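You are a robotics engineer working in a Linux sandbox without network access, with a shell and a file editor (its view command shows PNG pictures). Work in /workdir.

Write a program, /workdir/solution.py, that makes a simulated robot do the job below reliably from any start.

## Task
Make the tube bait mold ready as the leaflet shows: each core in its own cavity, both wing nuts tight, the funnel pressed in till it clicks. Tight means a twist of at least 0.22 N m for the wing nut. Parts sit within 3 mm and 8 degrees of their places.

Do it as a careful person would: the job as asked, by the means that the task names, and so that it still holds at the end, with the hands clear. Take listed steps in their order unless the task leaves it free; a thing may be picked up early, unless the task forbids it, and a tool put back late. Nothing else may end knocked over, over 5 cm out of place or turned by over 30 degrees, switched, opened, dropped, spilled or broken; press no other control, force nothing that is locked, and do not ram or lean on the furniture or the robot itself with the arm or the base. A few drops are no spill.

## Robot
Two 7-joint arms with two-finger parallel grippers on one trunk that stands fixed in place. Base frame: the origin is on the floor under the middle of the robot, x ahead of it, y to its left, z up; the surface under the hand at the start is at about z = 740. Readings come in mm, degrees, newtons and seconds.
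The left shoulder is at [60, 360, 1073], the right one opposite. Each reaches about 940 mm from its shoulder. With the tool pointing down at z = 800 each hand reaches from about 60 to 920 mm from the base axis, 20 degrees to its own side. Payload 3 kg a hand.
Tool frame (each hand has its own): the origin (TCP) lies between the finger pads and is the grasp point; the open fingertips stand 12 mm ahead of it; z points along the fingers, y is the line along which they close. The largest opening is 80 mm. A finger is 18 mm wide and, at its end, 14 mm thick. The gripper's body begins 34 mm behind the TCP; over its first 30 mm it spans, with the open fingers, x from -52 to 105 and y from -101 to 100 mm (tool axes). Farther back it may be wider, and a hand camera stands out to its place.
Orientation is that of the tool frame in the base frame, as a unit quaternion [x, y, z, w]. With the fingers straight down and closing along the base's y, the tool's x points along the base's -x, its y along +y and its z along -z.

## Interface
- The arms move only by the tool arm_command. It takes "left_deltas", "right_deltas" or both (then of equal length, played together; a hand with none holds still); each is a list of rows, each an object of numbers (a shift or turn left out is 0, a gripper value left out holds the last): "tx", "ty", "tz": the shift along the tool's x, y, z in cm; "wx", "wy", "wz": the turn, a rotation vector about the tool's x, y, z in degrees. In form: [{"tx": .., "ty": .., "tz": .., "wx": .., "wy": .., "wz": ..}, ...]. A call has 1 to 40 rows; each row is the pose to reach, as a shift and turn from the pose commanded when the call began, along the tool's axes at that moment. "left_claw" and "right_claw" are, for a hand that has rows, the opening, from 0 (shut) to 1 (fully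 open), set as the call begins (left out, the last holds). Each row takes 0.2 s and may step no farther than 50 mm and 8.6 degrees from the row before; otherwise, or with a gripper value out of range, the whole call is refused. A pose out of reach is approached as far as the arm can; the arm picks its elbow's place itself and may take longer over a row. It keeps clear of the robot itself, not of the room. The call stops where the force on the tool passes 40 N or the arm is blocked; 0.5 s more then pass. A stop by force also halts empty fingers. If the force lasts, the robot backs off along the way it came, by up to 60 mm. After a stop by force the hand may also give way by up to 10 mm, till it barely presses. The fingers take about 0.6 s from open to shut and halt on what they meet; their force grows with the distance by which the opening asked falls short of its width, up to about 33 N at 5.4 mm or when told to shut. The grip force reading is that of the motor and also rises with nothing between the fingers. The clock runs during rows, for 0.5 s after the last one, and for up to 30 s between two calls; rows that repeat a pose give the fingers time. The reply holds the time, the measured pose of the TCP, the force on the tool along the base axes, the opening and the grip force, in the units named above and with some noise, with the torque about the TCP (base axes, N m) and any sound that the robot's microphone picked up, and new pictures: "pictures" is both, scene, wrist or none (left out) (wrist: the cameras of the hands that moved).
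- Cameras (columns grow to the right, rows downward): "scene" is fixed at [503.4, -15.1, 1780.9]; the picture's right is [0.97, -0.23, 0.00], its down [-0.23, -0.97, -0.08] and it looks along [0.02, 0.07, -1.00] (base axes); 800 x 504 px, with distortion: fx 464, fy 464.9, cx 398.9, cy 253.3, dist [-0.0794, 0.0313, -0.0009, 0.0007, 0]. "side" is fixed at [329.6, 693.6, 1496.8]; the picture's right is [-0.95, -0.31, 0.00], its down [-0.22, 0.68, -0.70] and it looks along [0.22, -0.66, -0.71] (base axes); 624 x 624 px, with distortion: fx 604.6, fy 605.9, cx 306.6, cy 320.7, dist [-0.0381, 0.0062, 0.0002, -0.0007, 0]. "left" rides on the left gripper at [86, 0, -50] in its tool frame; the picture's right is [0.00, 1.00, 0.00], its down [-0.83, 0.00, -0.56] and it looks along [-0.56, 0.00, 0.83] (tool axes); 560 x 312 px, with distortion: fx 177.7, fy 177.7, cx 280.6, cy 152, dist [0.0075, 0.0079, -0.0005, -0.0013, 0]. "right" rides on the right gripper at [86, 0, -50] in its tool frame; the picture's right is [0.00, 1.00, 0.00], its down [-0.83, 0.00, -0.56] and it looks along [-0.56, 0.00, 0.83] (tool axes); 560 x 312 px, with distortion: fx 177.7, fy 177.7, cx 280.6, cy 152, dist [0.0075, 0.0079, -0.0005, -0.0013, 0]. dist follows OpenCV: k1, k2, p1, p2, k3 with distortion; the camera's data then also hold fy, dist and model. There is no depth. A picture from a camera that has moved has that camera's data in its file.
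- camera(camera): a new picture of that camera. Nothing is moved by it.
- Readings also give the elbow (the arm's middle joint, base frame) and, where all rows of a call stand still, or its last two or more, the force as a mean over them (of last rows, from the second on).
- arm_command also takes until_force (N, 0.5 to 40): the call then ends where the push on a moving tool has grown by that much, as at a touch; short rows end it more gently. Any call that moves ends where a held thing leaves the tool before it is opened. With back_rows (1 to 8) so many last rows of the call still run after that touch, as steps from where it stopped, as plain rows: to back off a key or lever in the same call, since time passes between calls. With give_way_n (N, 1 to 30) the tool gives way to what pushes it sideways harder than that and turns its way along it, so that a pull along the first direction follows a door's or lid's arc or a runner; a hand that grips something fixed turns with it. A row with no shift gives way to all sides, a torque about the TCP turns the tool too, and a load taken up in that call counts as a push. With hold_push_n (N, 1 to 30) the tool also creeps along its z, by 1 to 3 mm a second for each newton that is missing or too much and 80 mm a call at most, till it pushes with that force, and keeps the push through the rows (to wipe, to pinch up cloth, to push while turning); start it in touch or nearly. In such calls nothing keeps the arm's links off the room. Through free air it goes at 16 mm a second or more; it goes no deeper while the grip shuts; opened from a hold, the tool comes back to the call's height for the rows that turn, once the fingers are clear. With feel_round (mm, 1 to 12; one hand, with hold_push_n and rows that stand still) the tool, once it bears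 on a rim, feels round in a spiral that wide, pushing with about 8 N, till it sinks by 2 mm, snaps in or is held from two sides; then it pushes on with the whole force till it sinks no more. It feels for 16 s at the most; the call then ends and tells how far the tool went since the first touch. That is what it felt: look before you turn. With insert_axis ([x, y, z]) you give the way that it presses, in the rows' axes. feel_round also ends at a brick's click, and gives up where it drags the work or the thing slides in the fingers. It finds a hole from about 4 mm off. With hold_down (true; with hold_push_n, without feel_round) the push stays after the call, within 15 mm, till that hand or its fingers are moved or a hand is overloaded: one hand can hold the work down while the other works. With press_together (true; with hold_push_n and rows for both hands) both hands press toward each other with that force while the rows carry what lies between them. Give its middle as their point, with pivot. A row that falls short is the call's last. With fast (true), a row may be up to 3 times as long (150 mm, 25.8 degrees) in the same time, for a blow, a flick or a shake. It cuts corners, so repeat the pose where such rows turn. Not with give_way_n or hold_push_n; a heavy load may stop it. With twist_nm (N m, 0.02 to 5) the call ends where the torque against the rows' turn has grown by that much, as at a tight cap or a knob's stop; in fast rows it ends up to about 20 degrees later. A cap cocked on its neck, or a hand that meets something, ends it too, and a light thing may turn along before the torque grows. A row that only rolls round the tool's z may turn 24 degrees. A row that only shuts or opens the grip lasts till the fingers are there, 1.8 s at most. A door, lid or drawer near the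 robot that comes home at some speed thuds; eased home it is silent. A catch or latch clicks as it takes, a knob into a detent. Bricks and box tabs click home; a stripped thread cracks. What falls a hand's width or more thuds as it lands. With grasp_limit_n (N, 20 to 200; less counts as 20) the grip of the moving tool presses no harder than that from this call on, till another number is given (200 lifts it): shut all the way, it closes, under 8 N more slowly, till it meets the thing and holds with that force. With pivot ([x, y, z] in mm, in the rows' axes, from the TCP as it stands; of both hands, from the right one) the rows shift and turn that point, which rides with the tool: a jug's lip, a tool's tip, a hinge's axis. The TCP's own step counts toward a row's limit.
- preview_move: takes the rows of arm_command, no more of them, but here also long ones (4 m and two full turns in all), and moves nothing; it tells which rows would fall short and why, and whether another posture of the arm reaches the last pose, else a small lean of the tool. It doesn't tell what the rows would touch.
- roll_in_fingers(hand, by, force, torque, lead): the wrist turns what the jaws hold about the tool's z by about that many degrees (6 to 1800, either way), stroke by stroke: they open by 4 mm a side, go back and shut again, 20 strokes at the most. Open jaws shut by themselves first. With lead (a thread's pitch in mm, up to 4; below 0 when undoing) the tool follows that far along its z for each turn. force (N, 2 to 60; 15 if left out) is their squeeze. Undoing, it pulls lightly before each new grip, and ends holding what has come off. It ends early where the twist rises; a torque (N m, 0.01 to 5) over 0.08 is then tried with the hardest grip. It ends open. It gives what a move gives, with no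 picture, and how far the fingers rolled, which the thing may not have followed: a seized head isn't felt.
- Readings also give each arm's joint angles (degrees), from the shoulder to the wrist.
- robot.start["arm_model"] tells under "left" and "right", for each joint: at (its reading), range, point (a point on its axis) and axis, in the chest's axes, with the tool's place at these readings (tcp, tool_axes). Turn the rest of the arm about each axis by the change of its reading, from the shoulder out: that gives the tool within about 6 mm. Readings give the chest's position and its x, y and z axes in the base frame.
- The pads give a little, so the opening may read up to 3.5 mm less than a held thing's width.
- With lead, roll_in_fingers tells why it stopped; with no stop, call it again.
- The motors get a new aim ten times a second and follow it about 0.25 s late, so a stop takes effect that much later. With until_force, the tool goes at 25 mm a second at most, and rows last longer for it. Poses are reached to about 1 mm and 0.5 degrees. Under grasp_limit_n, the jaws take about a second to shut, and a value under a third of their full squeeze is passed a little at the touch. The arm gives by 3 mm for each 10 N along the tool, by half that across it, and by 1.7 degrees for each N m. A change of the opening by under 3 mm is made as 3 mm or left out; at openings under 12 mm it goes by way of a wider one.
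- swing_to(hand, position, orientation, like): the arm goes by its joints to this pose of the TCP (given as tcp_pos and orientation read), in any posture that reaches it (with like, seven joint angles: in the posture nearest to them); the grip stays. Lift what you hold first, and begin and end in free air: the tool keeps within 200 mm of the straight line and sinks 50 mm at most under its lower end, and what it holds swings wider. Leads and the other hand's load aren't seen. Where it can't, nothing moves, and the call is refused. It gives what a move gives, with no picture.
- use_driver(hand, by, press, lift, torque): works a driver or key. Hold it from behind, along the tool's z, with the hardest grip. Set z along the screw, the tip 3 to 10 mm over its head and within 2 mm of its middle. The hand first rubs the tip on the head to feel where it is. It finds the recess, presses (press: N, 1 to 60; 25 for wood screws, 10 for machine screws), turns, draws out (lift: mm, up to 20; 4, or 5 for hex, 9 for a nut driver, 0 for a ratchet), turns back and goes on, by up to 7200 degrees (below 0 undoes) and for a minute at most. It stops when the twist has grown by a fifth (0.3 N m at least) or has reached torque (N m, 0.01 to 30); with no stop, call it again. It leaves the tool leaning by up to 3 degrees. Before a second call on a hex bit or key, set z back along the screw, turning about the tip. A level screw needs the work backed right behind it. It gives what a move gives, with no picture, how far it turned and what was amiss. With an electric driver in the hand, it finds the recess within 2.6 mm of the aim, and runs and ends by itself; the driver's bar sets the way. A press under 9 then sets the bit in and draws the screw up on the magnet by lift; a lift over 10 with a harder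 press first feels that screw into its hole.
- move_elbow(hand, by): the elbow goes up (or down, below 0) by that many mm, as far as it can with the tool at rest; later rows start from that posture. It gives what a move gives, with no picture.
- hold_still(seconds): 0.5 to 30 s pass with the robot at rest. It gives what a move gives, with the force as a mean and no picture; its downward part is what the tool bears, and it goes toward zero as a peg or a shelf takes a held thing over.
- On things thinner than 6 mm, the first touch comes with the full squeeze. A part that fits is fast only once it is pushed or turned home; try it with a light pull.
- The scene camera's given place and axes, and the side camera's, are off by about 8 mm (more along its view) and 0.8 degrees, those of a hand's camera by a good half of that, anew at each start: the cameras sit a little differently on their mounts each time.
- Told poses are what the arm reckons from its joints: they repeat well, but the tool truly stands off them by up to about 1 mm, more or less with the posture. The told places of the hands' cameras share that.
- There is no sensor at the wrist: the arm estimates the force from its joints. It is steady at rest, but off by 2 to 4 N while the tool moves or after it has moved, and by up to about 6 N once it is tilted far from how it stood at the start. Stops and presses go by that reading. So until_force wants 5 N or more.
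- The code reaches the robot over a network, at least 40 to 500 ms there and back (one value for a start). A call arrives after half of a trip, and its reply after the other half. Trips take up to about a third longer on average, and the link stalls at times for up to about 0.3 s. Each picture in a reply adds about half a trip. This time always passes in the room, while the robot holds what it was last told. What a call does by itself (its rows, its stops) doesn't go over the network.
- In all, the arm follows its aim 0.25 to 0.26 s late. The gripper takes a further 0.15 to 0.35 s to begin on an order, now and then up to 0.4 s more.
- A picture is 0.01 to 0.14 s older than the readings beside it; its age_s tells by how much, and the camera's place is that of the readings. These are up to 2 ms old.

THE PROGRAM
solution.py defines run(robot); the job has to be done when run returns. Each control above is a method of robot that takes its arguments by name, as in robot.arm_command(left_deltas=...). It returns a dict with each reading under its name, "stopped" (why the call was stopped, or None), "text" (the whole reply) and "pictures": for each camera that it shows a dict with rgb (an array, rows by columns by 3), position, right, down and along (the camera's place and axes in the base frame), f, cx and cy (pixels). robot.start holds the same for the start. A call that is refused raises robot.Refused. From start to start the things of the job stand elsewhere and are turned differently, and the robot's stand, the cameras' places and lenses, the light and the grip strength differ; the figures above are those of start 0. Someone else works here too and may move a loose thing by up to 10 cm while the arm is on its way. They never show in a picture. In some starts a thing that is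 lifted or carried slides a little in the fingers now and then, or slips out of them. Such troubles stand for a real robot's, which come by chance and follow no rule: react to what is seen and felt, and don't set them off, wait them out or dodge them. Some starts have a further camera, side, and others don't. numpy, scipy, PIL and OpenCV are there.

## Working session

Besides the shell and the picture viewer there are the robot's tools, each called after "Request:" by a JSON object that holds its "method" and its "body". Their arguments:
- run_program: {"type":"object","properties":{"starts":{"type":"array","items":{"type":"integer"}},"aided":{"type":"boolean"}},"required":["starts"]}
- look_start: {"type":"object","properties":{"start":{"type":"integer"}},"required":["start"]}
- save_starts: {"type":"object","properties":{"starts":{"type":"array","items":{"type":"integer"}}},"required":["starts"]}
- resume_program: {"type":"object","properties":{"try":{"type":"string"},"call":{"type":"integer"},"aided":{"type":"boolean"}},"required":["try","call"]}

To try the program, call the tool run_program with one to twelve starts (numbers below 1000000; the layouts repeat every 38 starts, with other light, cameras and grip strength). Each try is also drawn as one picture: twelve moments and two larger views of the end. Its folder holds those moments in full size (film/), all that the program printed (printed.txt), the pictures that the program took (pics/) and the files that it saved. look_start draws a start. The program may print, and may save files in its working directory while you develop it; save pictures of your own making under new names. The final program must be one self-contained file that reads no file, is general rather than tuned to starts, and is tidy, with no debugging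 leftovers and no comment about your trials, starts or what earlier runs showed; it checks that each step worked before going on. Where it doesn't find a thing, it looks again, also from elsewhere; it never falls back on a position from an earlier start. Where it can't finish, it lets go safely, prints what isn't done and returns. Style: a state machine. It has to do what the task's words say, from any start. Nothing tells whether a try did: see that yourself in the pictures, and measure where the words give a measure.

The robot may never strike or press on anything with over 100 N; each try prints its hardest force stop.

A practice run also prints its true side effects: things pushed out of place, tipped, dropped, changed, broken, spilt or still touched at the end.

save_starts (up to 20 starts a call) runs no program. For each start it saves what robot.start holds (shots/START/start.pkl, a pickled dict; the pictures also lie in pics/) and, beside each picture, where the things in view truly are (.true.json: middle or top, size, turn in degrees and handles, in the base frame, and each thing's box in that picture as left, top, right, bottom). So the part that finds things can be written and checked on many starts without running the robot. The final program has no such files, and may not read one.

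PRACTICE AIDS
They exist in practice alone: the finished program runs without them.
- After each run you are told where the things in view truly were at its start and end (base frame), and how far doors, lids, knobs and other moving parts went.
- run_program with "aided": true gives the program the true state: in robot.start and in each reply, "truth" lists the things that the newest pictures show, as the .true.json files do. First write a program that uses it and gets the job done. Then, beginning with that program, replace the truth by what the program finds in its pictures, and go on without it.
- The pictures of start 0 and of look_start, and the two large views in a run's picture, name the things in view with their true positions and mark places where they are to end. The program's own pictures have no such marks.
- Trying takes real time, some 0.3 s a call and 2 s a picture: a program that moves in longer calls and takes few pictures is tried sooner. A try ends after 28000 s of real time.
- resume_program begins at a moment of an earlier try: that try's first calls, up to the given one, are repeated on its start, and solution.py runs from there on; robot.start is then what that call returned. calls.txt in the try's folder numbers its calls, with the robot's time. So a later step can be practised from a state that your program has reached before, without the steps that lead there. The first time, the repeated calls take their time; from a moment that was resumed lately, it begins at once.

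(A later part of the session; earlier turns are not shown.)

```bash
cd /workdir && cat src/10_geometry* src/20_parts*
```

```text
"""Makes the tube bait mold ready: cores, dowel pins, upper half, wing nuts, funnel.

Lengths are in mm and angles in degrees. A pose is a 4 x 4 matrix in the base frame.
"""
import copy
import itertools
import math
from dataclasses import dataclass, replace
from enum import Enum, auto
from functools import cached_property

import cv2
import numpy as np
from scipy.spatial import ConvexHull
from scipy.spatial.transform import Rotation

TABLE = 740.0
X, Y, Z = np.eye(3)


# ---------------------------------------------------------------- geometry

def unit(v):
    return v / np.maximum(np.linalg.norm(v, axis=-1, keepdims=True), 1e-9)


def wrap(angle):
    return (angle + 180) % 360 - 180


def turn(vector):
    """Rotation matrices of rotation vectors."""
    vector = np.array(vector, float)
    matrices = Rotation.from_rotvec(vector.reshape(-1, 3), degrees=True).as_matrix()
    return matrices.reshape(vector.shape + (3,))


def turn_vector(matrix):
    """Rotation vectors of rotation matrices."""
    vectors = Rotation.from_matrix(np.array(matrix).reshape(-1, 3, 3)).as_rotvec(degrees=True)
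    return vectors.reshape(matrix.shape[:-1])


def pose(position=(0, 0, 0), axes=np.eye(3)):
    position, axes = np.asarray(position, float), np.asarray(axes, float)
    result = np.zeros(np.broadcast_shapes(position.shape[:-1], axes.shape[:-2]) + (4, 4))
    result[..., :3, :3], result[..., :3, 3], result[..., 3, 3] = axes, position, 1
    return result


def flat_pose(x, y, z, yaw):
    return pose((x, y, z), turn(yaw * Z))


def raised(where, height):
    return pose(np.multiply.outer(height, Z)) @ where


def inverse(where):
    return np.linalg.inv(where)


def carry(where, points):
    """Points given in a frame, as seen from outside it."""
    return points @ np.swapaxes(where[..., :3, :3], -1, -2) + where[..., None, :3, 3]


def spot(where, point):
    return where[..., :3, :3] @ np.asarray(point, float) + where[..., :3, 3]


def angle_between(a, b):
    return np.degrees(np.arccos(np.clip(np.sum(unit(a) * unit(b), -1), -1, 1)))


def heading(where):
    return np.degrees(np.arctan2(where[..., 1, 0], where[..., 0, 0]))


def spins(count):
    """Evenly spaced turns about z."""
    return pose(axes=turn(np.outer(np.arange(count) * 360 / count, Z)))


def grid(*axes):
    return np.stack(np.meshgrid(*axes, indexing='ij'), -1).reshape(-1, len(axes)).astype(float)


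# ---------------------------------------------------------------- shapes

def box(xs, ys, zs):
    return grid(xs, ys, zs)


def circle(x, y, z, radius, sides=24):
    angles = np.arange(sides) * 2 * np.pi / sides
    return np.column_stack([x + radius * np.cos(angles), y + radius * np.sin(angles), np.full(sides, z)])


def square(x, y, z, side):
    return np.array([(x, y, z)]) + side / 2 * np.array([(-1, -1, 0), (1, -1, 0), (1, 1, 0), (-1, 1, 0)])


def lathe(profile, x=0, y=0):
    """The corners of a turned body from its (radius, height) pairs."""
    return np.vstack([circle(x, y, z, radius) for radius, z in profile])


class Shape:
    """A thing as convex solids, each (corners, paint), with the rims of holes in level faces."""

    def __init__(self, solids, rims=(), step=1.5):
        self.solids = [(corners[ConvexHull(corners).vertices], paint) for corners, paint in solids]
        self.corners = np.vstack([corners for corners, _ in self.solids])
        self.planes = []
        edges = []
        for index, (corners, _) in enumerate(self.solids):
            hull = ConvexHull(corners)
            self.planes.append(np.unique(hull.equations.round(4), axis=0))
            normals = hull.equations[:, :3]
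            for face, k in itertools.product(range(len(normals)), range(3)):
                other = hull.neighbors[face, k]
                if other > face and normals[face] @ normals[other] < 0.9999:
                    start, end = corners[np.delete(hull.simplices[face], k)]
                    edges.append((start, end, normals[face], normals[other], index))
        for rim in rims:
            edges += [(start, end, Z, Z, -1) for start, end in zip(rim, np.roll(rim, 1, 0))]
        samples = []
        for start, end, left, right, index in edges:
            count = max(1, round(np.linalg.norm(end - start) / step))
            samples += [(start + (end - start) * (k + 0.5) / count, (end - start) / count, left, right, index)
                        for k in range(count)]
        self.points, self.spans, self.lefts, self.rights, self.owners = map(np.array, zip(*samples))
        self.sharp = (np.sum(self.lefts * self.rights, 1) < 0.7) | (self.owners < 0)
        self.paints = np.array([paint for _, paint in self.solids] + [''])[self.owners]

    def above(self, level):
        """What shows of it when it is sunk so deep."""
        return Shape([(np.maximum(corners, (-np.inf, -np.inf, level)), paint)
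                      for corners, paint in self.solids if corners[:, 2].max() > level + 1], step=1)

    def outline(self, eye):
        """The edge points that an eye in this shape's frame sees, and which of them bound a solid."""
        rays = eye - self.points
        left, right = np.sum(self.lefts * rays, 1) > 0, np.sum(self.rights * rays, 1) > 0
        seen = np.flatnonzero((left != right) | (left & self.sharp))
        for index, planes in enumerate(self.planes):
            start = self.points[seen] @ planes[:, :3].T + planes[:, 3] + 0.2
            rate = rays[seen] @ planes[:, :3].T
            crossing = -start / np.where(np.abs(rate) < 1e-9, 1e-9, rate)
            enters = np.where(rate < -1e-9, crossing, 0).max(1).clip(0)
            leaves = np.where(rate < -1e-9, 1, crossing).min(1)
            seen = seen[(enters >= leaves) | (self.owners[seen] == index)]
        return seen, (left != right)[seen]


# ---------------------------------------------------------------- the things of the job

PLATE = 28.0
LID_TOP = PLATE + 16
POCKETS = [(u, -30.9) for u in (-42, -14, 14, 42)]
DOWELS = [(-68, 30), (68, 30)]
STUDS = [(-68, -6), (68, -6)]
SPRUE = (0, 34)


def lid_parts(foot):
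    knob = lathe([(8, 16), (11, 30), (11, 41), (9.5, 44.5), (6.5, 46)]) + foot * Z
    top = foot + 16
    rims = [circle(*hole, top, 5.3) for hole in DOWELS] + [circle(*hole, top, 4.4) for hole in STUDS]
    rims += [circle(*SPRUE, top, 5)] + [square(*pocket, top, 17.6) for pocket in POCKETS]
    return knob, rims


def lid_shape():
    knob, rims = lid_parts(0)
    return Shape([(box((-80, 80), (-45, 45), (0, 16)), ''), (knob, 'knob')], rims, 2.5)


def mold_shape(closed):
    top = LID_TOP if closed else PLATE
    solids = [(box((-80, 80), (-45, 45), (12, top)), ''), (box((-94, 94), (-57, 57), (0, 12)), '')]
    solids += [(lathe([(3.8, top), (3.8, 55.2)], *stud), '') for stud in STUDS]
    for side in (1, -1):
        solids += [(box((94 * side, 116 * side), (-12, 12), (0, 3)), ''), (lathe([(4.5, 3), (4.5, 5.5)], 106 * side), '')]
    if closed:
        knob, rims = lid_parts(PLATE)
        return Shape(solids + [(knob, 'knob')], rims, 2.5)
    rims = [circle(*hole, PLATE, 5.1) for hole in DOWELS] + [square(*pocket, PLATE, 16.6) for pocket in POCKETS]
    return Shape(solids, rims + [box((-45, 45), (31.4, 36.6), (PLATE,))[[0, 1, 3, 2]]], 2.5)


def core_shape(paint, length, radius):
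    rod = lathe([(radius, 7.7), (radius, length - 10), (1, length - 8)])[:, [0, 2, 1]] + 8 * Z
    return Shape([(box((-7.7, 7.7), (-7.7, 7.7), (0, 22.7)), paint), (rod, '')])


def nut_shape():
    outline = (7.5, 1), (20, 13), (19.2, 20), (16.8, 22), (11.5, 21.8), (5.5, 11.3)
    wing = np.array([(x, y, z) for x, z in outline for y in (-1, 1)])
    return Shape([(lathe([(7.6, 0), (7.1, 12)]), 'brass'), (wing, 'brass'), (wing * (-1, 1, 1), 'brass')], step=1)


PIN_SHAPE = Shape([(lathe([(4.2, 0), (4.9, 0.9), (4.9, 24.8), (4.1, 25.7)]), '')])
FUNNEL_SHAPE = Shape([(lathe([(3.2, 0), (3.5, 10)]), 'copper'), (lathe([(8, 10), (12.6, 25), (12.9, 34)]), 'copper')])
RACK_SHAPE = Shape([(box((-75, 75), (-22, 22), (0, 16)), 'wood')], step=4)
LEAFLET_SHAPE = Shape([(np.array([(x, y + back, z) for x in (-210, 210) for y, z in ((0, 0), (134, 265))
                                  for back in (0, 1)]), 'paper')], step=8)
PADS_SHAPE = Shape([(box((-8.5, 8.8), (side * 40, side * 49.1), (-5.2, 9.9)), '') for side in (1, -1)], step=1)

GAPE = 14.0
ON_PAD = (0, 5.5), (0, 8), (2.5, 7), (-2.5, 7), (4, 8), (-4, 8), (5.5, 9.5), (-5.5, 9.5)


@dataclass(frozen=True)
class Rest:
    """A way to lie on a level surface.

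    tip is the turn from upright, period the yaw after which it looks the same, moves how often it
    has to be turned over before it can be seated, and roll how far it may rock about its own axis.
    """
    tip: tuple
    period: float
    moves: int = 0
    roll: float = 0


@dataclass(frozen=True)
class Grip:
    """A line along which the fingers may close on a thing, and up to what lean that serves to seat it."""
    axis: int
    height: float
    width: float
    seats_up_to: float = -1


@dataclass(eq=False)
class Grasp:
    """The tool's pose in the thing's frame."""
    tool: np.ndarray
    width: float
    cost: float
    seats: bool = False
    loose: bool = False


@dataclass(eq=False)
class Kind:
    """A sort of thing. Its frame has z up as it sits in the mold, and its foot at the origin.

    middle is the height of a point in its body, symmetry the number of turns about z that leave it
    the same, and settles the tilt from which it falls back to rest.
    """
    name: str
    shape: Shape
    paint: str
    middle: float
    rests: list
    grips: list = ()
    symmetry: int = 1
    settles: float = 0

    def resting(self, rest, x, y, z, yaw):
        """Its pose with the middle over (x, y) on a surface at height z."""
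        tipped = pose(axes=turn(rest.tip)) @ pose(-self.middle * Z)
        return flat_pose(x, y, z - carry(tipped, self.shape.corners)[:, 2].min(), yaw) @ tipped

    def centre(self, where):
        return spot(where, self.middle * Z)

    @cached_property
    def radius(self):
        return np.linalg.norm(self.shape.corners - self.middle * Z, axis=1).max()

    @cached_property
    def skin(self):
        return box_faces(self.shape.corners.min(0), self.shape.corners.max(0), 12)

    @cached_property
    def twins(self):
        turns = spins(self.symmetry)
        return np.vstack([turns, pose(2 * self.middle * Z, turn(180 * X)) @ turns]) if self is PIN else turns

    @cached_property
    def grasps(self):
        """Every grasp by one of its grips."""
        found = []
        for grip, side in itertools.product(self.grips, (1,) if self.symmetry % 2 == 0 else (1, -1)):
            closing = side * np.eye(3)[grip.axis]
            for tool, lean, cost in self.pinches(grip.height * Z, closing, -Z, grip.width, range(-175, 181, 5)):
                seats = abs(lean) <= grip.seats_up_to and (not cost or abs(lean) > 30)
                found.append(Grasp(tool, grip.width, cost, seats))
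        return found

    def loose_grasps(self, where):
        """Grasps from all round. They only serve to shift the thing, as it may turn in the closing fingers."""
        found, down, offsets = [], -where[2, :3], self.shape.points - self.middle * Z
        for closing, aside in itertools.product(spins(24)[:, :3, 0] @ where[:3, :3], (0, 8, -8)):
            across = np.cross(closing, down)
            band = offsets[np.abs(offsets @ across - aside) < 14] @ closing
            if np.max(offsets @ across * np.sign(aside)) >= 1.5 * abs(aside) and np.ptp(band) < 50:
                point = self.middle * Z + across * aside + closing * (band.max() + band.min()) / 2
                width = round(np.ptp(band))
                found += [Grasp(tool, width, cost + width / 20 + abs(aside) / 8, loose=True)
                          for tool, _, cost in self.pinches(point, closing, down, width, range(-48, 49, 12))]
        return found

    def pinches(self, point, closing, down, width, leans):
        """Tool poses that pinch it at a point and meet it nowhere else, each with its lean and a cost."""
        for lean, (x, z) in itertools.product(leans, ON_PAD):
            pointing = turn(lean * closing) @ down
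            axes = np.column_stack([np.cross(closing, pointing), closing, pointing])
            tool = pose(point - axes @ (x, 0, z), axes)
            px, py, pz = carry(inverse(tool), self.shape.points).T
            if not np.any((np.abs(px) < 10.5) & (np.abs(py) > width / 2 + 1) & (pz < 13.3) | (pz < -31)):
                yield tool, lean, ((z - ON_PAD[0][1]) / 4) ** 2


UPRIGHT = (0, 0, 0)
CORE_RESTS = [Rest(UPRIGHT, 360), Rest((0, 90, 0), 360, 1), Rest((0, -90, 0), 360, 1), Rest((90, 0, 0), 360, 1),
              Rest((0, 180, 0), 360, 2)]
CORES = [Kind(f'{paint} core', core_shape(paint, length, radius), paint, 11.5, CORE_RESTS,
              [Grip(1, 19.7, 16, 25), Grip(0, 14, 16)], settles=10)
         for paint, length, radius in (('red', 40, 2), ('yellow', 45, 2.4), ('green', 50, 2.8), ('blue', 55, 3))]
PIN = Kind('dowel pin', PIN_SHAPE, 'odd', 12.85, [Rest(UPRIGHT, 0), Rest((90, 0, 0), 180, 1)],
           [Grip(0, 21, 10, 25)], 24, 5)
LID = Kind('upper half', lid_shape(), 'grey', 8, [Rest(UPRIGHT, 360)], [Grip(0, 31, 22, 15), Grip(1, 31, 22, 15)])
NUT = Kind('wing nut', nut_shape(), 'brass', 10, [Rest(UPRIGHT, 180), Rest((90, 0, 0), 360, 1, 12)],
           [Grip(1, 8.5, 15, 0), Grip(0, 16, 39)], 2, 10)
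FUNNEL = Kind('funnel', FUNNEL_SHAPE, 'copper', 21,
              [Rest((73, 0, 0), 360), Rest(UPRIGHT, 0, -1), Rest((180, 0, 0), 0, 1)],
              [Grip(0, 27, 25.5, 40)], 24, 20)
MOLD = Kind('lower half', mold_shape(False), 'grey', 14, [Rest(UPRIGHT, 360)])
CLOSED_MOLD = Kind('closed mold', mold_shape(True), 'grey', 14, [Rest(UPRIGHT, 360)])
RACK = Kind('rack', RACK_SHAPE, 'wood', 8, [Rest(UPRIGHT, 180)])
LEAFLET = Kind('leaflet', LEAFLET_SHAPE, 'paper', 0, [Rest(UPRIGHT, 360)])

# Each paint is a stretch of tints, log(red / green) and log(blue / green) less the table's, and a width.
PAINTS = {
    'table': ((0, -0.05), (0.01, 0.11), 0.07),
    'grey': ((0.11, 0.28), (0.23, 0.1), 0.09),
    'red': ((0.7, 0.1), (1.5, -0.08), 0.2),
    'yellow': ((0.22, -0.75), (0.36, -2.2), 0.17),
    'green': ((-0.2, -0.12), (-0.9, -0.9), 0.13),
    'blue': ((-0.1, 0.52), (-0.35, 1.0), 0.18),
    'brass': ((0.22, -0.22), (0.45, -0.85), 0.17),
    'wood': ((0.32, 0), (0.47, -0.33), 0.09),
    'knob': ((0.38, 0.08), (0.6, -0.25), 0.1),
    'copper': ((0.58, -0.15), (0.9, -0.5), 0.2),
}
```

```bash
cd /workdir && cat src/30_views* src/40_finding*
```

```text
# ---------------------------------------------------------------- pictures

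def finger_solids(opening):
    inner = opening / 2
    tip = box((-9, 9), (inner, inner + 14), (12,))
    root = box((-11, 11), (inner, inner + 28), (-40,))
    return [np.vstack([tip, root]) * (1, side, 1) for side in (1, -1)]


def sample(image, pixels):
    """Bilinear look-up at a two-dimensional array of pixels."""
    pixels = pixels.astype(np.float32)
    return cv2.remap(image, pixels[..., 0], pixels[..., 1], cv2.INTER_LINEAR)


def tints(rgb):
    """log(red / green), log(blue / green) and log brightness."""
    logs = np.log(cv2.GaussianBlur(rgb, (0, 0), 0.7) + 8)
    return np.dstack([logs[..., 0] - logs[..., 1], logs[..., 2] - logs[..., 1], logs.mean(2)])


class Camera:
    """What is known about one hand's camera."""

    def __init__(self, picture, tool):
        told = pose(picture['position'], np.column_stack([picture[k] for k in ('right', 'down', 'along')]))
        self.told_mount = inverse(tool) @ told
        self.mount_error = np.zeros(6)
        self.table_tint = np.zeros(3, np.float32)

    @property
    def mount(self):
        return self.told_mount @ pose(self.mount_error[:3], turn(self.mount_error[3:]))

    def learn_table(self, views):
        """Takes the greenest colour in the views as the table's."""
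        colours = np.vstack([tints(view.rgb)[::3, ::3].reshape(-1, 3) for view in views])
        greenness = -(2 * colours[:, 0] + colours[:, 1])
        self.table_tint = np.median(colours[greenness > np.percentile(greenness, 95) - 0.2], 0)

    def learn_mount(self, views):
        """A first correction of the mount, from where the open fingers' pads show."""
        self.mount_error = np.zeros(6)
        mean = dict(views[0].picture, rgb=np.mean([view.rgb for view in views], 0))
        pads = View(mean, self, pose(), None)
        shifts = grid(*[np.arange(-15, 15.1, 1.25)] * 3)
        shift = shifts[np.argmax(support(trace(PADS_SHAPE, pose(), pads), pads, shifts))]
        found = refine(PADS_SHAPE, pose(shift), [pads], (5, 5, 5, 0.01, 0.01, 0.01))
        self.mount_error[:3] = -found[:3, 3] @ self.told_mount[:3, :3]


class View:
    """A picture from a hand's camera."""

    def __init__(self, picture, camera, tool, opening):
        self.picture, self.camera, self.tool, self.opening = picture, camera, tool, opening
        self.rgb = picture['rgb'].astype(np.float32)
        self.focus = np.array([picture['f'], picture.get('fy', picture['f'])])
        self.middle = np.array([picture['cx'], picture['cy']])
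        self.distortion = picture.get('dist', np.zeros(5))
        self.painted = {}

    @property
    def frame(self):
        return self.tool @ self.camera.mount

    def project(self, points):
        frame = self.frame
        local = (points - frame[:3, 3]) @ frame[:3, :3]
        x, y = (np.clip(local[..., k] / np.maximum(local[..., 2], 1), -3, 3) for k in (0, 1))
        k1, k2, p1, p2, k3 = self.distortion
        r2 = x * x + y * y
        gain = 1 + r2 * (k1 + r2 * (k2 + r2 * k3))
        bent = [x * gain + 2 * p1 * x * y + p2 * (r2 + 2 * x * x), y * gain + p1 * (r2 + 2 * y * y) + 2 * p2 * x * y]
        return np.stack(bent, -1) * self.focus + self.middle

    def slopes(self, points):
        """Pixels of points, and how they move for each mm along the base axes."""
        pixels = self.project(points[:, None] + np.vstack([np.zeros(3), np.eye(3) * 0.1]))
        return pixels[:, 0], (pixels[:, 1:] - pixels[:, :1]) / 0.1

    def cover(self, solids):
        """The pixels that convex solids cover."""
        mask = np.zeros(self.rgb.shape[:2], np.uint8)
        for corners in solids:
            cv2.fillConvexPoly(mask, cv2.convexHull(np.round(self.project(corners) * 8).astype(np.int32)), 1, shift=3)
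        return mask

    @cached_property
    def free(self):
        """1 where the hand itself is not in the way."""
        fingers = [] if self.opening is None else finger_solids(self.opening)
        hidden = self.cover([carry(self.tool, corners) for corners in fingers])
        if fingers:
            hidden[int(0.88 * len(hidden)):] = 1
        hidden[0] = hidden[:, 0] = hidden[:, -1] = 1
        return 1 - cv2.dilate(hidden, np.ones((5, 5), np.uint8)).astype(np.float32)

    def without(self, solids):
        """This view with the pixels left out that solids cover."""
        other = copy.copy(self)
        other.free = self.free * (1 - cv2.dilate(self.cover(solids), np.ones((5, 5), np.uint8)))
        return other

    @cached_property
    def tint(self):
        return tints(self.rgb) - self.camera.table_tint

    def paint(self, name):
        """How much each pixel looks like a paint. 'odd' is whatever small thing stands out from its ground."""
        if name not in self.painted:
            if name == 'odd':
                ground = cv2.medianBlur(self.picture['rgb'], 21).astype(np.float32)
                apart = np.linalg.norm((tints(self.rgb) - tints(ground)) * (3, 2, 1), axis=2)
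                result = 1 - 1 / (1 + (apart / 0.25) ** 2)
            elif name == 'paper':
                result = self.paint('grey') * np.clip(1 + 2.5 * self.tint[..., 2], 0, 1)
            else:
                pale, deep, width = map(np.array, PAINTS[name])
                tint, stretch = self.tint[..., :2] - pale, deep - pale
                along = np.clip(tint @ stretch / (stretch @ stretch), 0, 1)
                result = 1 / (1 + (np.linalg.norm(tint - along[..., None] * stretch, axis=2) / width) ** 4)
            self.painted[name] = result.astype(np.float32)
        return self.painted[name]

    @cached_property
    def gradients(self):
        """Colour gradients along columns and rows, relative to the brightness there."""
        smooth = cv2.GaussianBlur(self.rgb, (0, 0), 0.6)
        level = cv2.GaussianBlur(smooth.mean(2), (0, 0), 4)[..., None] + 25
        return [cv2.Scharr(smooth, -1, *order) / 32 / level for order in ((1, 0), (0, 1))]

    @cached_property
    def edges(self):
        """The edges' doubled direction at each pixel, as a vector that is 1 long for a clear edge."""
        gx, gy = self.gradients
        field = cv2.GaussianBlur(np.dstack([(gx * gx - gy * gy).sum(2), (2 * gx * gy).sum(2)]), (0, 0), 0.5)
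        return field / (np.linalg.norm(field, axis=2, keepdims=True) + 0.05 ** 2) * self.free[..., None]


@dataclass
class Trace:
    """The outline that a shape would show in a view."""
    points: np.ndarray
    pixels: np.ndarray
    slopes: np.ndarray
    normals: np.ndarray
    lengths: np.ndarray
    bounding: np.ndarray
    paints: np.ndarray


def trace(shape, where, view):
    seen, bounding = shape.outline(spot(inverse(where), view.frame[:3, 3]))
    points = carry(where, shape.points[seen])
    pixels, slopes = view.slopes(points)
    spans = np.einsum('ni,nij->nj', shape.spans[seen] @ where[:3, :3].T, slopes)
    outward = np.einsum('ni,nij->nj', (shape.lefts[seen] + shape.rights[seen]) @ where[:3, :3].T, slopes)
    normals = unit(spans[:, ::-1] * (1, -1))
    normals *= np.where(np.sum(normals * outward, 1) < 0, -1, 1)[:, None]
    fields = points, pixels, slopes, normals, np.linalg.norm(spans, axis=1), bounding, shape.paints[seen]
    keep = sample(view.free, pixels[None])[0] > 0.99 if len(seen) else []
    return Trace(*(field[keep] for field in fields))


def support(line, view, shifts=np.zeros((1, 3))):
    """For each shift of an outline: how many pixels of it lie along edges and bound its own paint."""
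    if not len(line.points):
        return np.zeros(len(shifts))
    nx, ny = line.normals.T
    doubled = np.column_stack([nx * nx - ny * ny, 2 * nx * ny]) * line.lengths[:, None]
    pixels = line.pixels[:, None] + shifts @ line.slopes
    total = np.einsum('nsk,nk->s', sample(view.edges, pixels), doubled)
    for paint in set(line.paints[line.bounding]) - {''}:
        own = line.bounding & (line.paints == paint)
        inside, outside = (sample(view.paint(paint), pixels[own] + step * line.normals[own, None]) for step in (-1.5, 1.8))
        total += line.lengths[own] @ (inside - outside)
    return total


def edge_offsets(line, view, reach):
    """How far along its normal each outline point has to go to meet an edge, and that edge's weight."""
    steps = np.arange(-reach - 0.5, reach + 0.75, 0.5)
    pixels = line.pixels[:, None] + steps[:, None] * line.normals[:, None]
    along_x, along_y = (sample(gradient, pixels) for gradient in view.gradients)
    nx, ny = line.normals.T[:, :, None, None]
    across = np.linalg.norm(along_x * nx + along_y * ny, axis=2)
    along = np.linalg.norm(along_y * nx - along_x * ny, axis=2)
    before, middle, after = across[:, :-2], across[:, 1:-1], across[:, 2:]
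    strength = np.clip(across - along, 0, None)[:, 1:-1] * (middle >= np.maximum(before, after))
    strength = strength / (strength + 0.08) * (sample(view.free, pixels)[:, 1:-1] > 0.99)
    best = np.argmax(strength * np.exp(-0.7 * (steps[1:-1] / reach) ** 2), 1)
    before, middle, after, strength = (a[np.arange(len(best)), best] for a in (before, middle, after, strength))
    fraction = np.clip(0.5 * (before - after) / np.minimum(before - 2 * middle + after, -1e-6), -0.5, 0.5)
    return steps[best + 1] + 0.5 * fraction, strength


MOUNT_PLAY = np.array([4, 4, 4, 0.5, 0.5, 0.5])


def refine(shape, where, views, play, basis=None, reaches=(4, 3, 2, 2), cameras=()):
    """Moves a shape till its outline lies on the pictures' edges.

    play is how far it may be off along and about the axes of basis. The mounts of the
    given cameras are fitted along with it.
    """
    basis = pose(where[:3, 3]) if basis is None else basis
    local = inverse(basis) @ where
    stiffness = np.concatenate([play] + [MOUNT_PLAY] * len(cameras)) ** -2.0
    state = np.concatenate([np.zeros(6)] + [camera.mount_error for camera in cameras])
    for reach in reaches:
        rows, offsets, weights = [np.zeros((0, len(state)))], [[]], [[]]
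        for view in views:
            line = trace(shape, where, view)
            if len(line.points) < 4:
                continue
            offset, strength = edge_offsets(line, view, reach)
            pull = np.einsum('nij,nj->ni', line.slopes, line.normals)
            row = np.zeros((len(pull), len(state)))
            row[:, :6] = leverage(pull, line.points, basis[:3, 3] + basis[:3, :3] @ state[:3], basis[:3, :3])
            if view.camera in cameras:
                first = 6 + 6 * cameras.index(view.camera)
                row[:, first:first + 6] = -leverage(pull, line.points, view.frame[:3, 3], view.frame[:3, :3])
            rows.append(row)
            offsets.append(offset)
            weights.append(strength * line.lengths / 2)
        rows, offsets, weights = np.vstack(rows), np.concatenate(offsets), np.concatenate(weights)
        change = np.zeros(len(state))
        for tolerance in (reach, reach / 2, reach / 3.5):
            trust = weights / (1 + ((offsets - rows @ change) / tolerance) ** 2) ** 2
            change = np.linalg.solve(rows.T @ (trust[:, None] * rows) + np.diag(stiffness),
                                     rows.T @ (trust * offsets) - stiffness * state)
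        state += change
        where = basis @ pose(state[:3], turn(state[3:6])) @ local
        for index, camera in enumerate(cameras):
            camera.mount_error = state[6 + 6 * index:12 + 6 * index].copy()
    return where


def leverage(pull, points, pivot, axes):
    """Pixels that outline points move for each mm along, and each degree about, the axes."""
    return np.hstack([pull @ axes, np.radians(np.cross(points - pivot, pull) @ axes)])


# ---------------------------------------------------------------- finding things

CELL = 2.0
CHART_CORNER = np.array([100.0, -850.0])
CHART_SIZE = (560, 850)


@dataclass(eq=False)
class Thing:
    kind: Kind
    pose: np.ndarray
    quality: float = 0.0
    score: float = 0.0

    @property
    def centre(self):
        return self.kind.centre(self.pose)

    @property
    def solids(self):
        return [carry(self.pose, corners) for corners, _ in self.kind.shape.solids]


def cell_of(xy):
    return np.clip(np.round((np.asarray(xy)[..., :2] - CHART_CORNER) / CELL).astype(int), 0, np.array(CHART_SIZE) - 1)


def look_up(chart, xy):
    cells = cell_of(xy)
    return chart[cells[..., 0], cells[..., 1]]


def heights(solids):
    """A chart of the highest top over each place of the table."""
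    chart = np.full(CHART_SIZE, TABLE, np.float32)
    for corners in sorted(solids, key=lambda corners: corners[:, 2].max()):
        outline = np.round((corners[:, 1::-1] - CHART_CORNER[::-1]) / CELL * 8).astype(np.int32)
        cv2.fillConvexPoly(chart, cv2.convexHull(outline), float(corners[:, 2].max()), shift=3)
    return chart


def disc(radius):
    return cv2.getStructuringElement(cv2.MORPH_ELLIPSE, (2 * round(radius / CELL) + 1,) * 2)


class Mosaic:
    """Views laid onto a chart of the table at given heights."""

    def __init__(self, views, level):
        places = grid(*map(np.arange, CHART_SIZE)).reshape(*CHART_SIZE, 2) * CELL + CHART_CORNER
        points = np.dstack([places, np.broadcast_to(level, CHART_SIZE)])
        self.views = views
        self.pixels = [view.project(points).astype(np.float32) for view in views]
        self.sharpness = [(300 / np.linalg.norm(points - view.frame[:3, 3], axis=2)).astype(np.float32) ** 3
                          for view in views]

    def chart(self, paint, known=()):
        """How much of a paint the views agree on at each place, leaving out what known solids cover."""
        total, weights = np.zeros(CHART_SIZE, np.float32), np.full(CHART_SIZE, 0.02, np.float32)
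        for view, pixels, sharpness in zip(self.views, self.pixels, self.sharpness):
            weight = sample(view.without(known).free, pixels) * sharpness
            total += weight * sample(view.paint(paint), pixels)
            weights += weight
        return total / weights


def peaks(chart, count, apart):
    """The highest places of a chart that lie apart from each other, with their values."""
    chart = chart.copy()
    for _ in range(count):
        row, column = np.unravel_index(np.argmax(chart), chart.shape)
        yield np.array([row, column]) * CELL + CHART_CORNER, chart[row, column]
        cv2.circle(chart, (int(column), int(row)), round(apart / CELL), -9, -1)


def table_area(mosaic):
    """The chart's cells that belong to the green table top."""
    green = cv2.morphologyEx((mosaic.chart('table') > 0.6).astype(np.uint8), cv2.MORPH_OPEN, disc(12))
    patches = cv2.findContours(green, cv2.RETR_EXTERNAL, cv2.CHAIN_APPROX_SIMPLE)[0]
    area = np.zeros(CHART_SIZE, np.uint8)
    if patches:
        cv2.fillConvexPoly(area, cv2.convexHull(max(patches, key=cv2.contourArea)), 1)
    return area


def slabs(inside, around, area, size, yaws, count, open_back=False):
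    """Places and yaws where a rectangle of one chart lies in a frame of the other."""
    half = np.array(size) / 2
    reach = np.arange(-round(np.hypot(*half) / CELL) - 10, round(np.hypot(*half) / CELL) + 11) * CELL
    offsets = grid(reach, reach).reshape(len(reach), len(reach), 2)
    responses = []
    for yaw in yaws:
        local = offsets @ turn(yaw * Z)[:2, :2]
        margin = (np.abs(local) - half).max(2)
        frame = (margin > 2) & (margin < 14) & ~(open_back & (local[..., 1] > half[1]))
        body, frame = (mask.astype(np.float32) / mask.sum() for mask in (margin < 0, frame))
        responses.append(cv2.filter2D(inside, -1, body) * (cv2.filter2D(around, -1, frame) + 0.1))
    best = np.argmax(responses, 0)
    return [(place, yaws[look_up(best, place)]) for place, _ in peaks(np.max(responses, 0) * area, count, 80)]


def judge(kind, where, views):
    lines = [trace(kind.shape, where, view) for view in views]
    total = sum(support(line, view)[0] for line, view in zip(lines, views))
    length = sum(line.lengths.sum() for line in lines)
    return Thing(kind, where, total / (length + 20), total - 0.3 * length)


def locate(kind, place, level, views, reach, yaws=None, rests=None):
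    """The resting pose within reach of a place that the views bear out best."""
    steps = np.linspace(-reach, reach, 2 * min(round(reach / 1.3), 9) + 1)
    shifts = grid(steps, steps, (0,))
    guesses = []
    for rest in rests or kind.rests:
        for yaw in np.arange(0, max(rest.period, 1), 15) if yaws is None else yaws:
            where = kind.resting(rest, *place[:2], level, yaw)
            lines = [trace(kind.shape, where, view) for view in views]
            scores = sum(support(line, view, shifts) - 0.3 * line.lengths.sum() for line, view in zip(lines, views))
            guesses.append((scores.max(), pose(shifts[scores.argmax()]) @ where, yaw, rest))
    found = []
    for _, where, yaw, rest in sorted(guesses, key=lambda guess: -guess[0])[:5]:
        play = 4, 4, 0.4, 0.1, rest.roll + 0.1, 10 if rest.period else 0.1
        where = refine(kind.shape, where, views, play, pose(kind.centre(where), turn(yaw * Z)), (3, 2, 2))
        found.append(judge(kind, where, views))
    return max(found, key=lambda thing: thing.score)


def locate_again(thing, level, views):
    """A thing that is known roughly, from close views. It may lean on something."""
    kind = thing.kind
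    yaws = heading(thing.pose) + grid((0, 180), (-4, -2, 0, 2, 4)).sum(1) if kind.radius > 60 else None
    resting = locate(kind, thing.centre, level, views, 11, yaws)
    leaning = judge(kind, refine(kind.shape, resting.pose, views, (3, 3, 4, 10, 10, 10), pose(resting.centre)), views)
    return leaning if leaning.quality > resting.quality + 0.15 else resting


def best_views(views, point, count):
    """The nearest views that show a point."""
    showing = [view for view in views if sample(view.free, view.project(np.reshape(point, (1, 1, 3))))[0, 0] > 0.99]
    return sorted(showing, key=lambda view: np.linalg.norm(view.frame[:3, 3] - point))[:count]


def find_leaflet(mosaic, area):
    """The leaflet, by the strip of paper at its foot with bare table before it."""
    places = slabs(mosaic.chart('paper'), mosaic.chart('table'), cv2.dilate(area, disc(40)), (420, 24),
                   np.arange(-134, -45, 4), 2, True)
    return max((locate(LEAFLET, place - 12 * turn(yaw * Z)[:2, 1], TABLE, mosaic.views, 18, yaw + np.arange(-4, 5, 2))
                for place, yaw in places), key=lambda thing: thing.quality)


def find_slab(kind, mosaic, area, known):
    """The best match for a flat, oblong kind of thing."""
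    size, found = np.ptp(kind.shape.solids[0][0], axis=0)[:2], []
    if kind is MOLD:
        size = np.ptp(kind.shape.solids[1][0], axis=0)[:2]
    for place, yaw in slabs(mosaic.chart(kind.paint, known), mosaic.chart('table'), area, size, np.arange(0, 180, 10), 3):
        yaws = [yaw + flip + step for flip in np.arange(0, kind.rests[0].period, 180) for step in range(-9, 10, 3)]
        near = best_views(mosaic.views, np.append(place, TABLE), 4) or mosaic.views
        found.append(locate(kind, place, TABLE, near, 14, yaws))
    return max(found, key=lambda thing: thing.quality)


def find_parts(kind, count, mosaic, area, floor, known):
    """Matches for a small kind of thing, one at each of the so many strongest patches of its paint."""
    chart = cv2.GaussianBlur(mosaic.chart(kind.paint, known) * area, (0, 0), (3 if kind is PIN else 5) / CELL)
    for place, value in peaks(chart, count, 22):
        level = look_up(floor, place)
        near = best_views(mosaic.views, np.append(place, level + 8), 3)
        if value > 0.08 and near:
            yield locate(kind, place, level, near, 8)


def locate_held(kind, where, view):
    """A held thing, which may have slid down a little or turned between the pads."""
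    drops = np.outer(np.arange(-8, 3, 2), Z)
    drop = drops[np.argmax(support(trace(kind.shape, where, view), view, drops) * (1 - 0.02 * np.abs(drops[:, 2])))]
    closing = view.tool[:3, 1]
    across = unit(np.cross(closing, Z))
    basis = pose(view.tool[:3, 3] + drop, np.column_stack([across, closing, np.cross(across, closing)]))
    return judge(kind, refine(kind.shape, pose(drop) @ where, [view], (0.6, 0.4, 0.7, 0.7, 3, 1.5), basis), [view])
```

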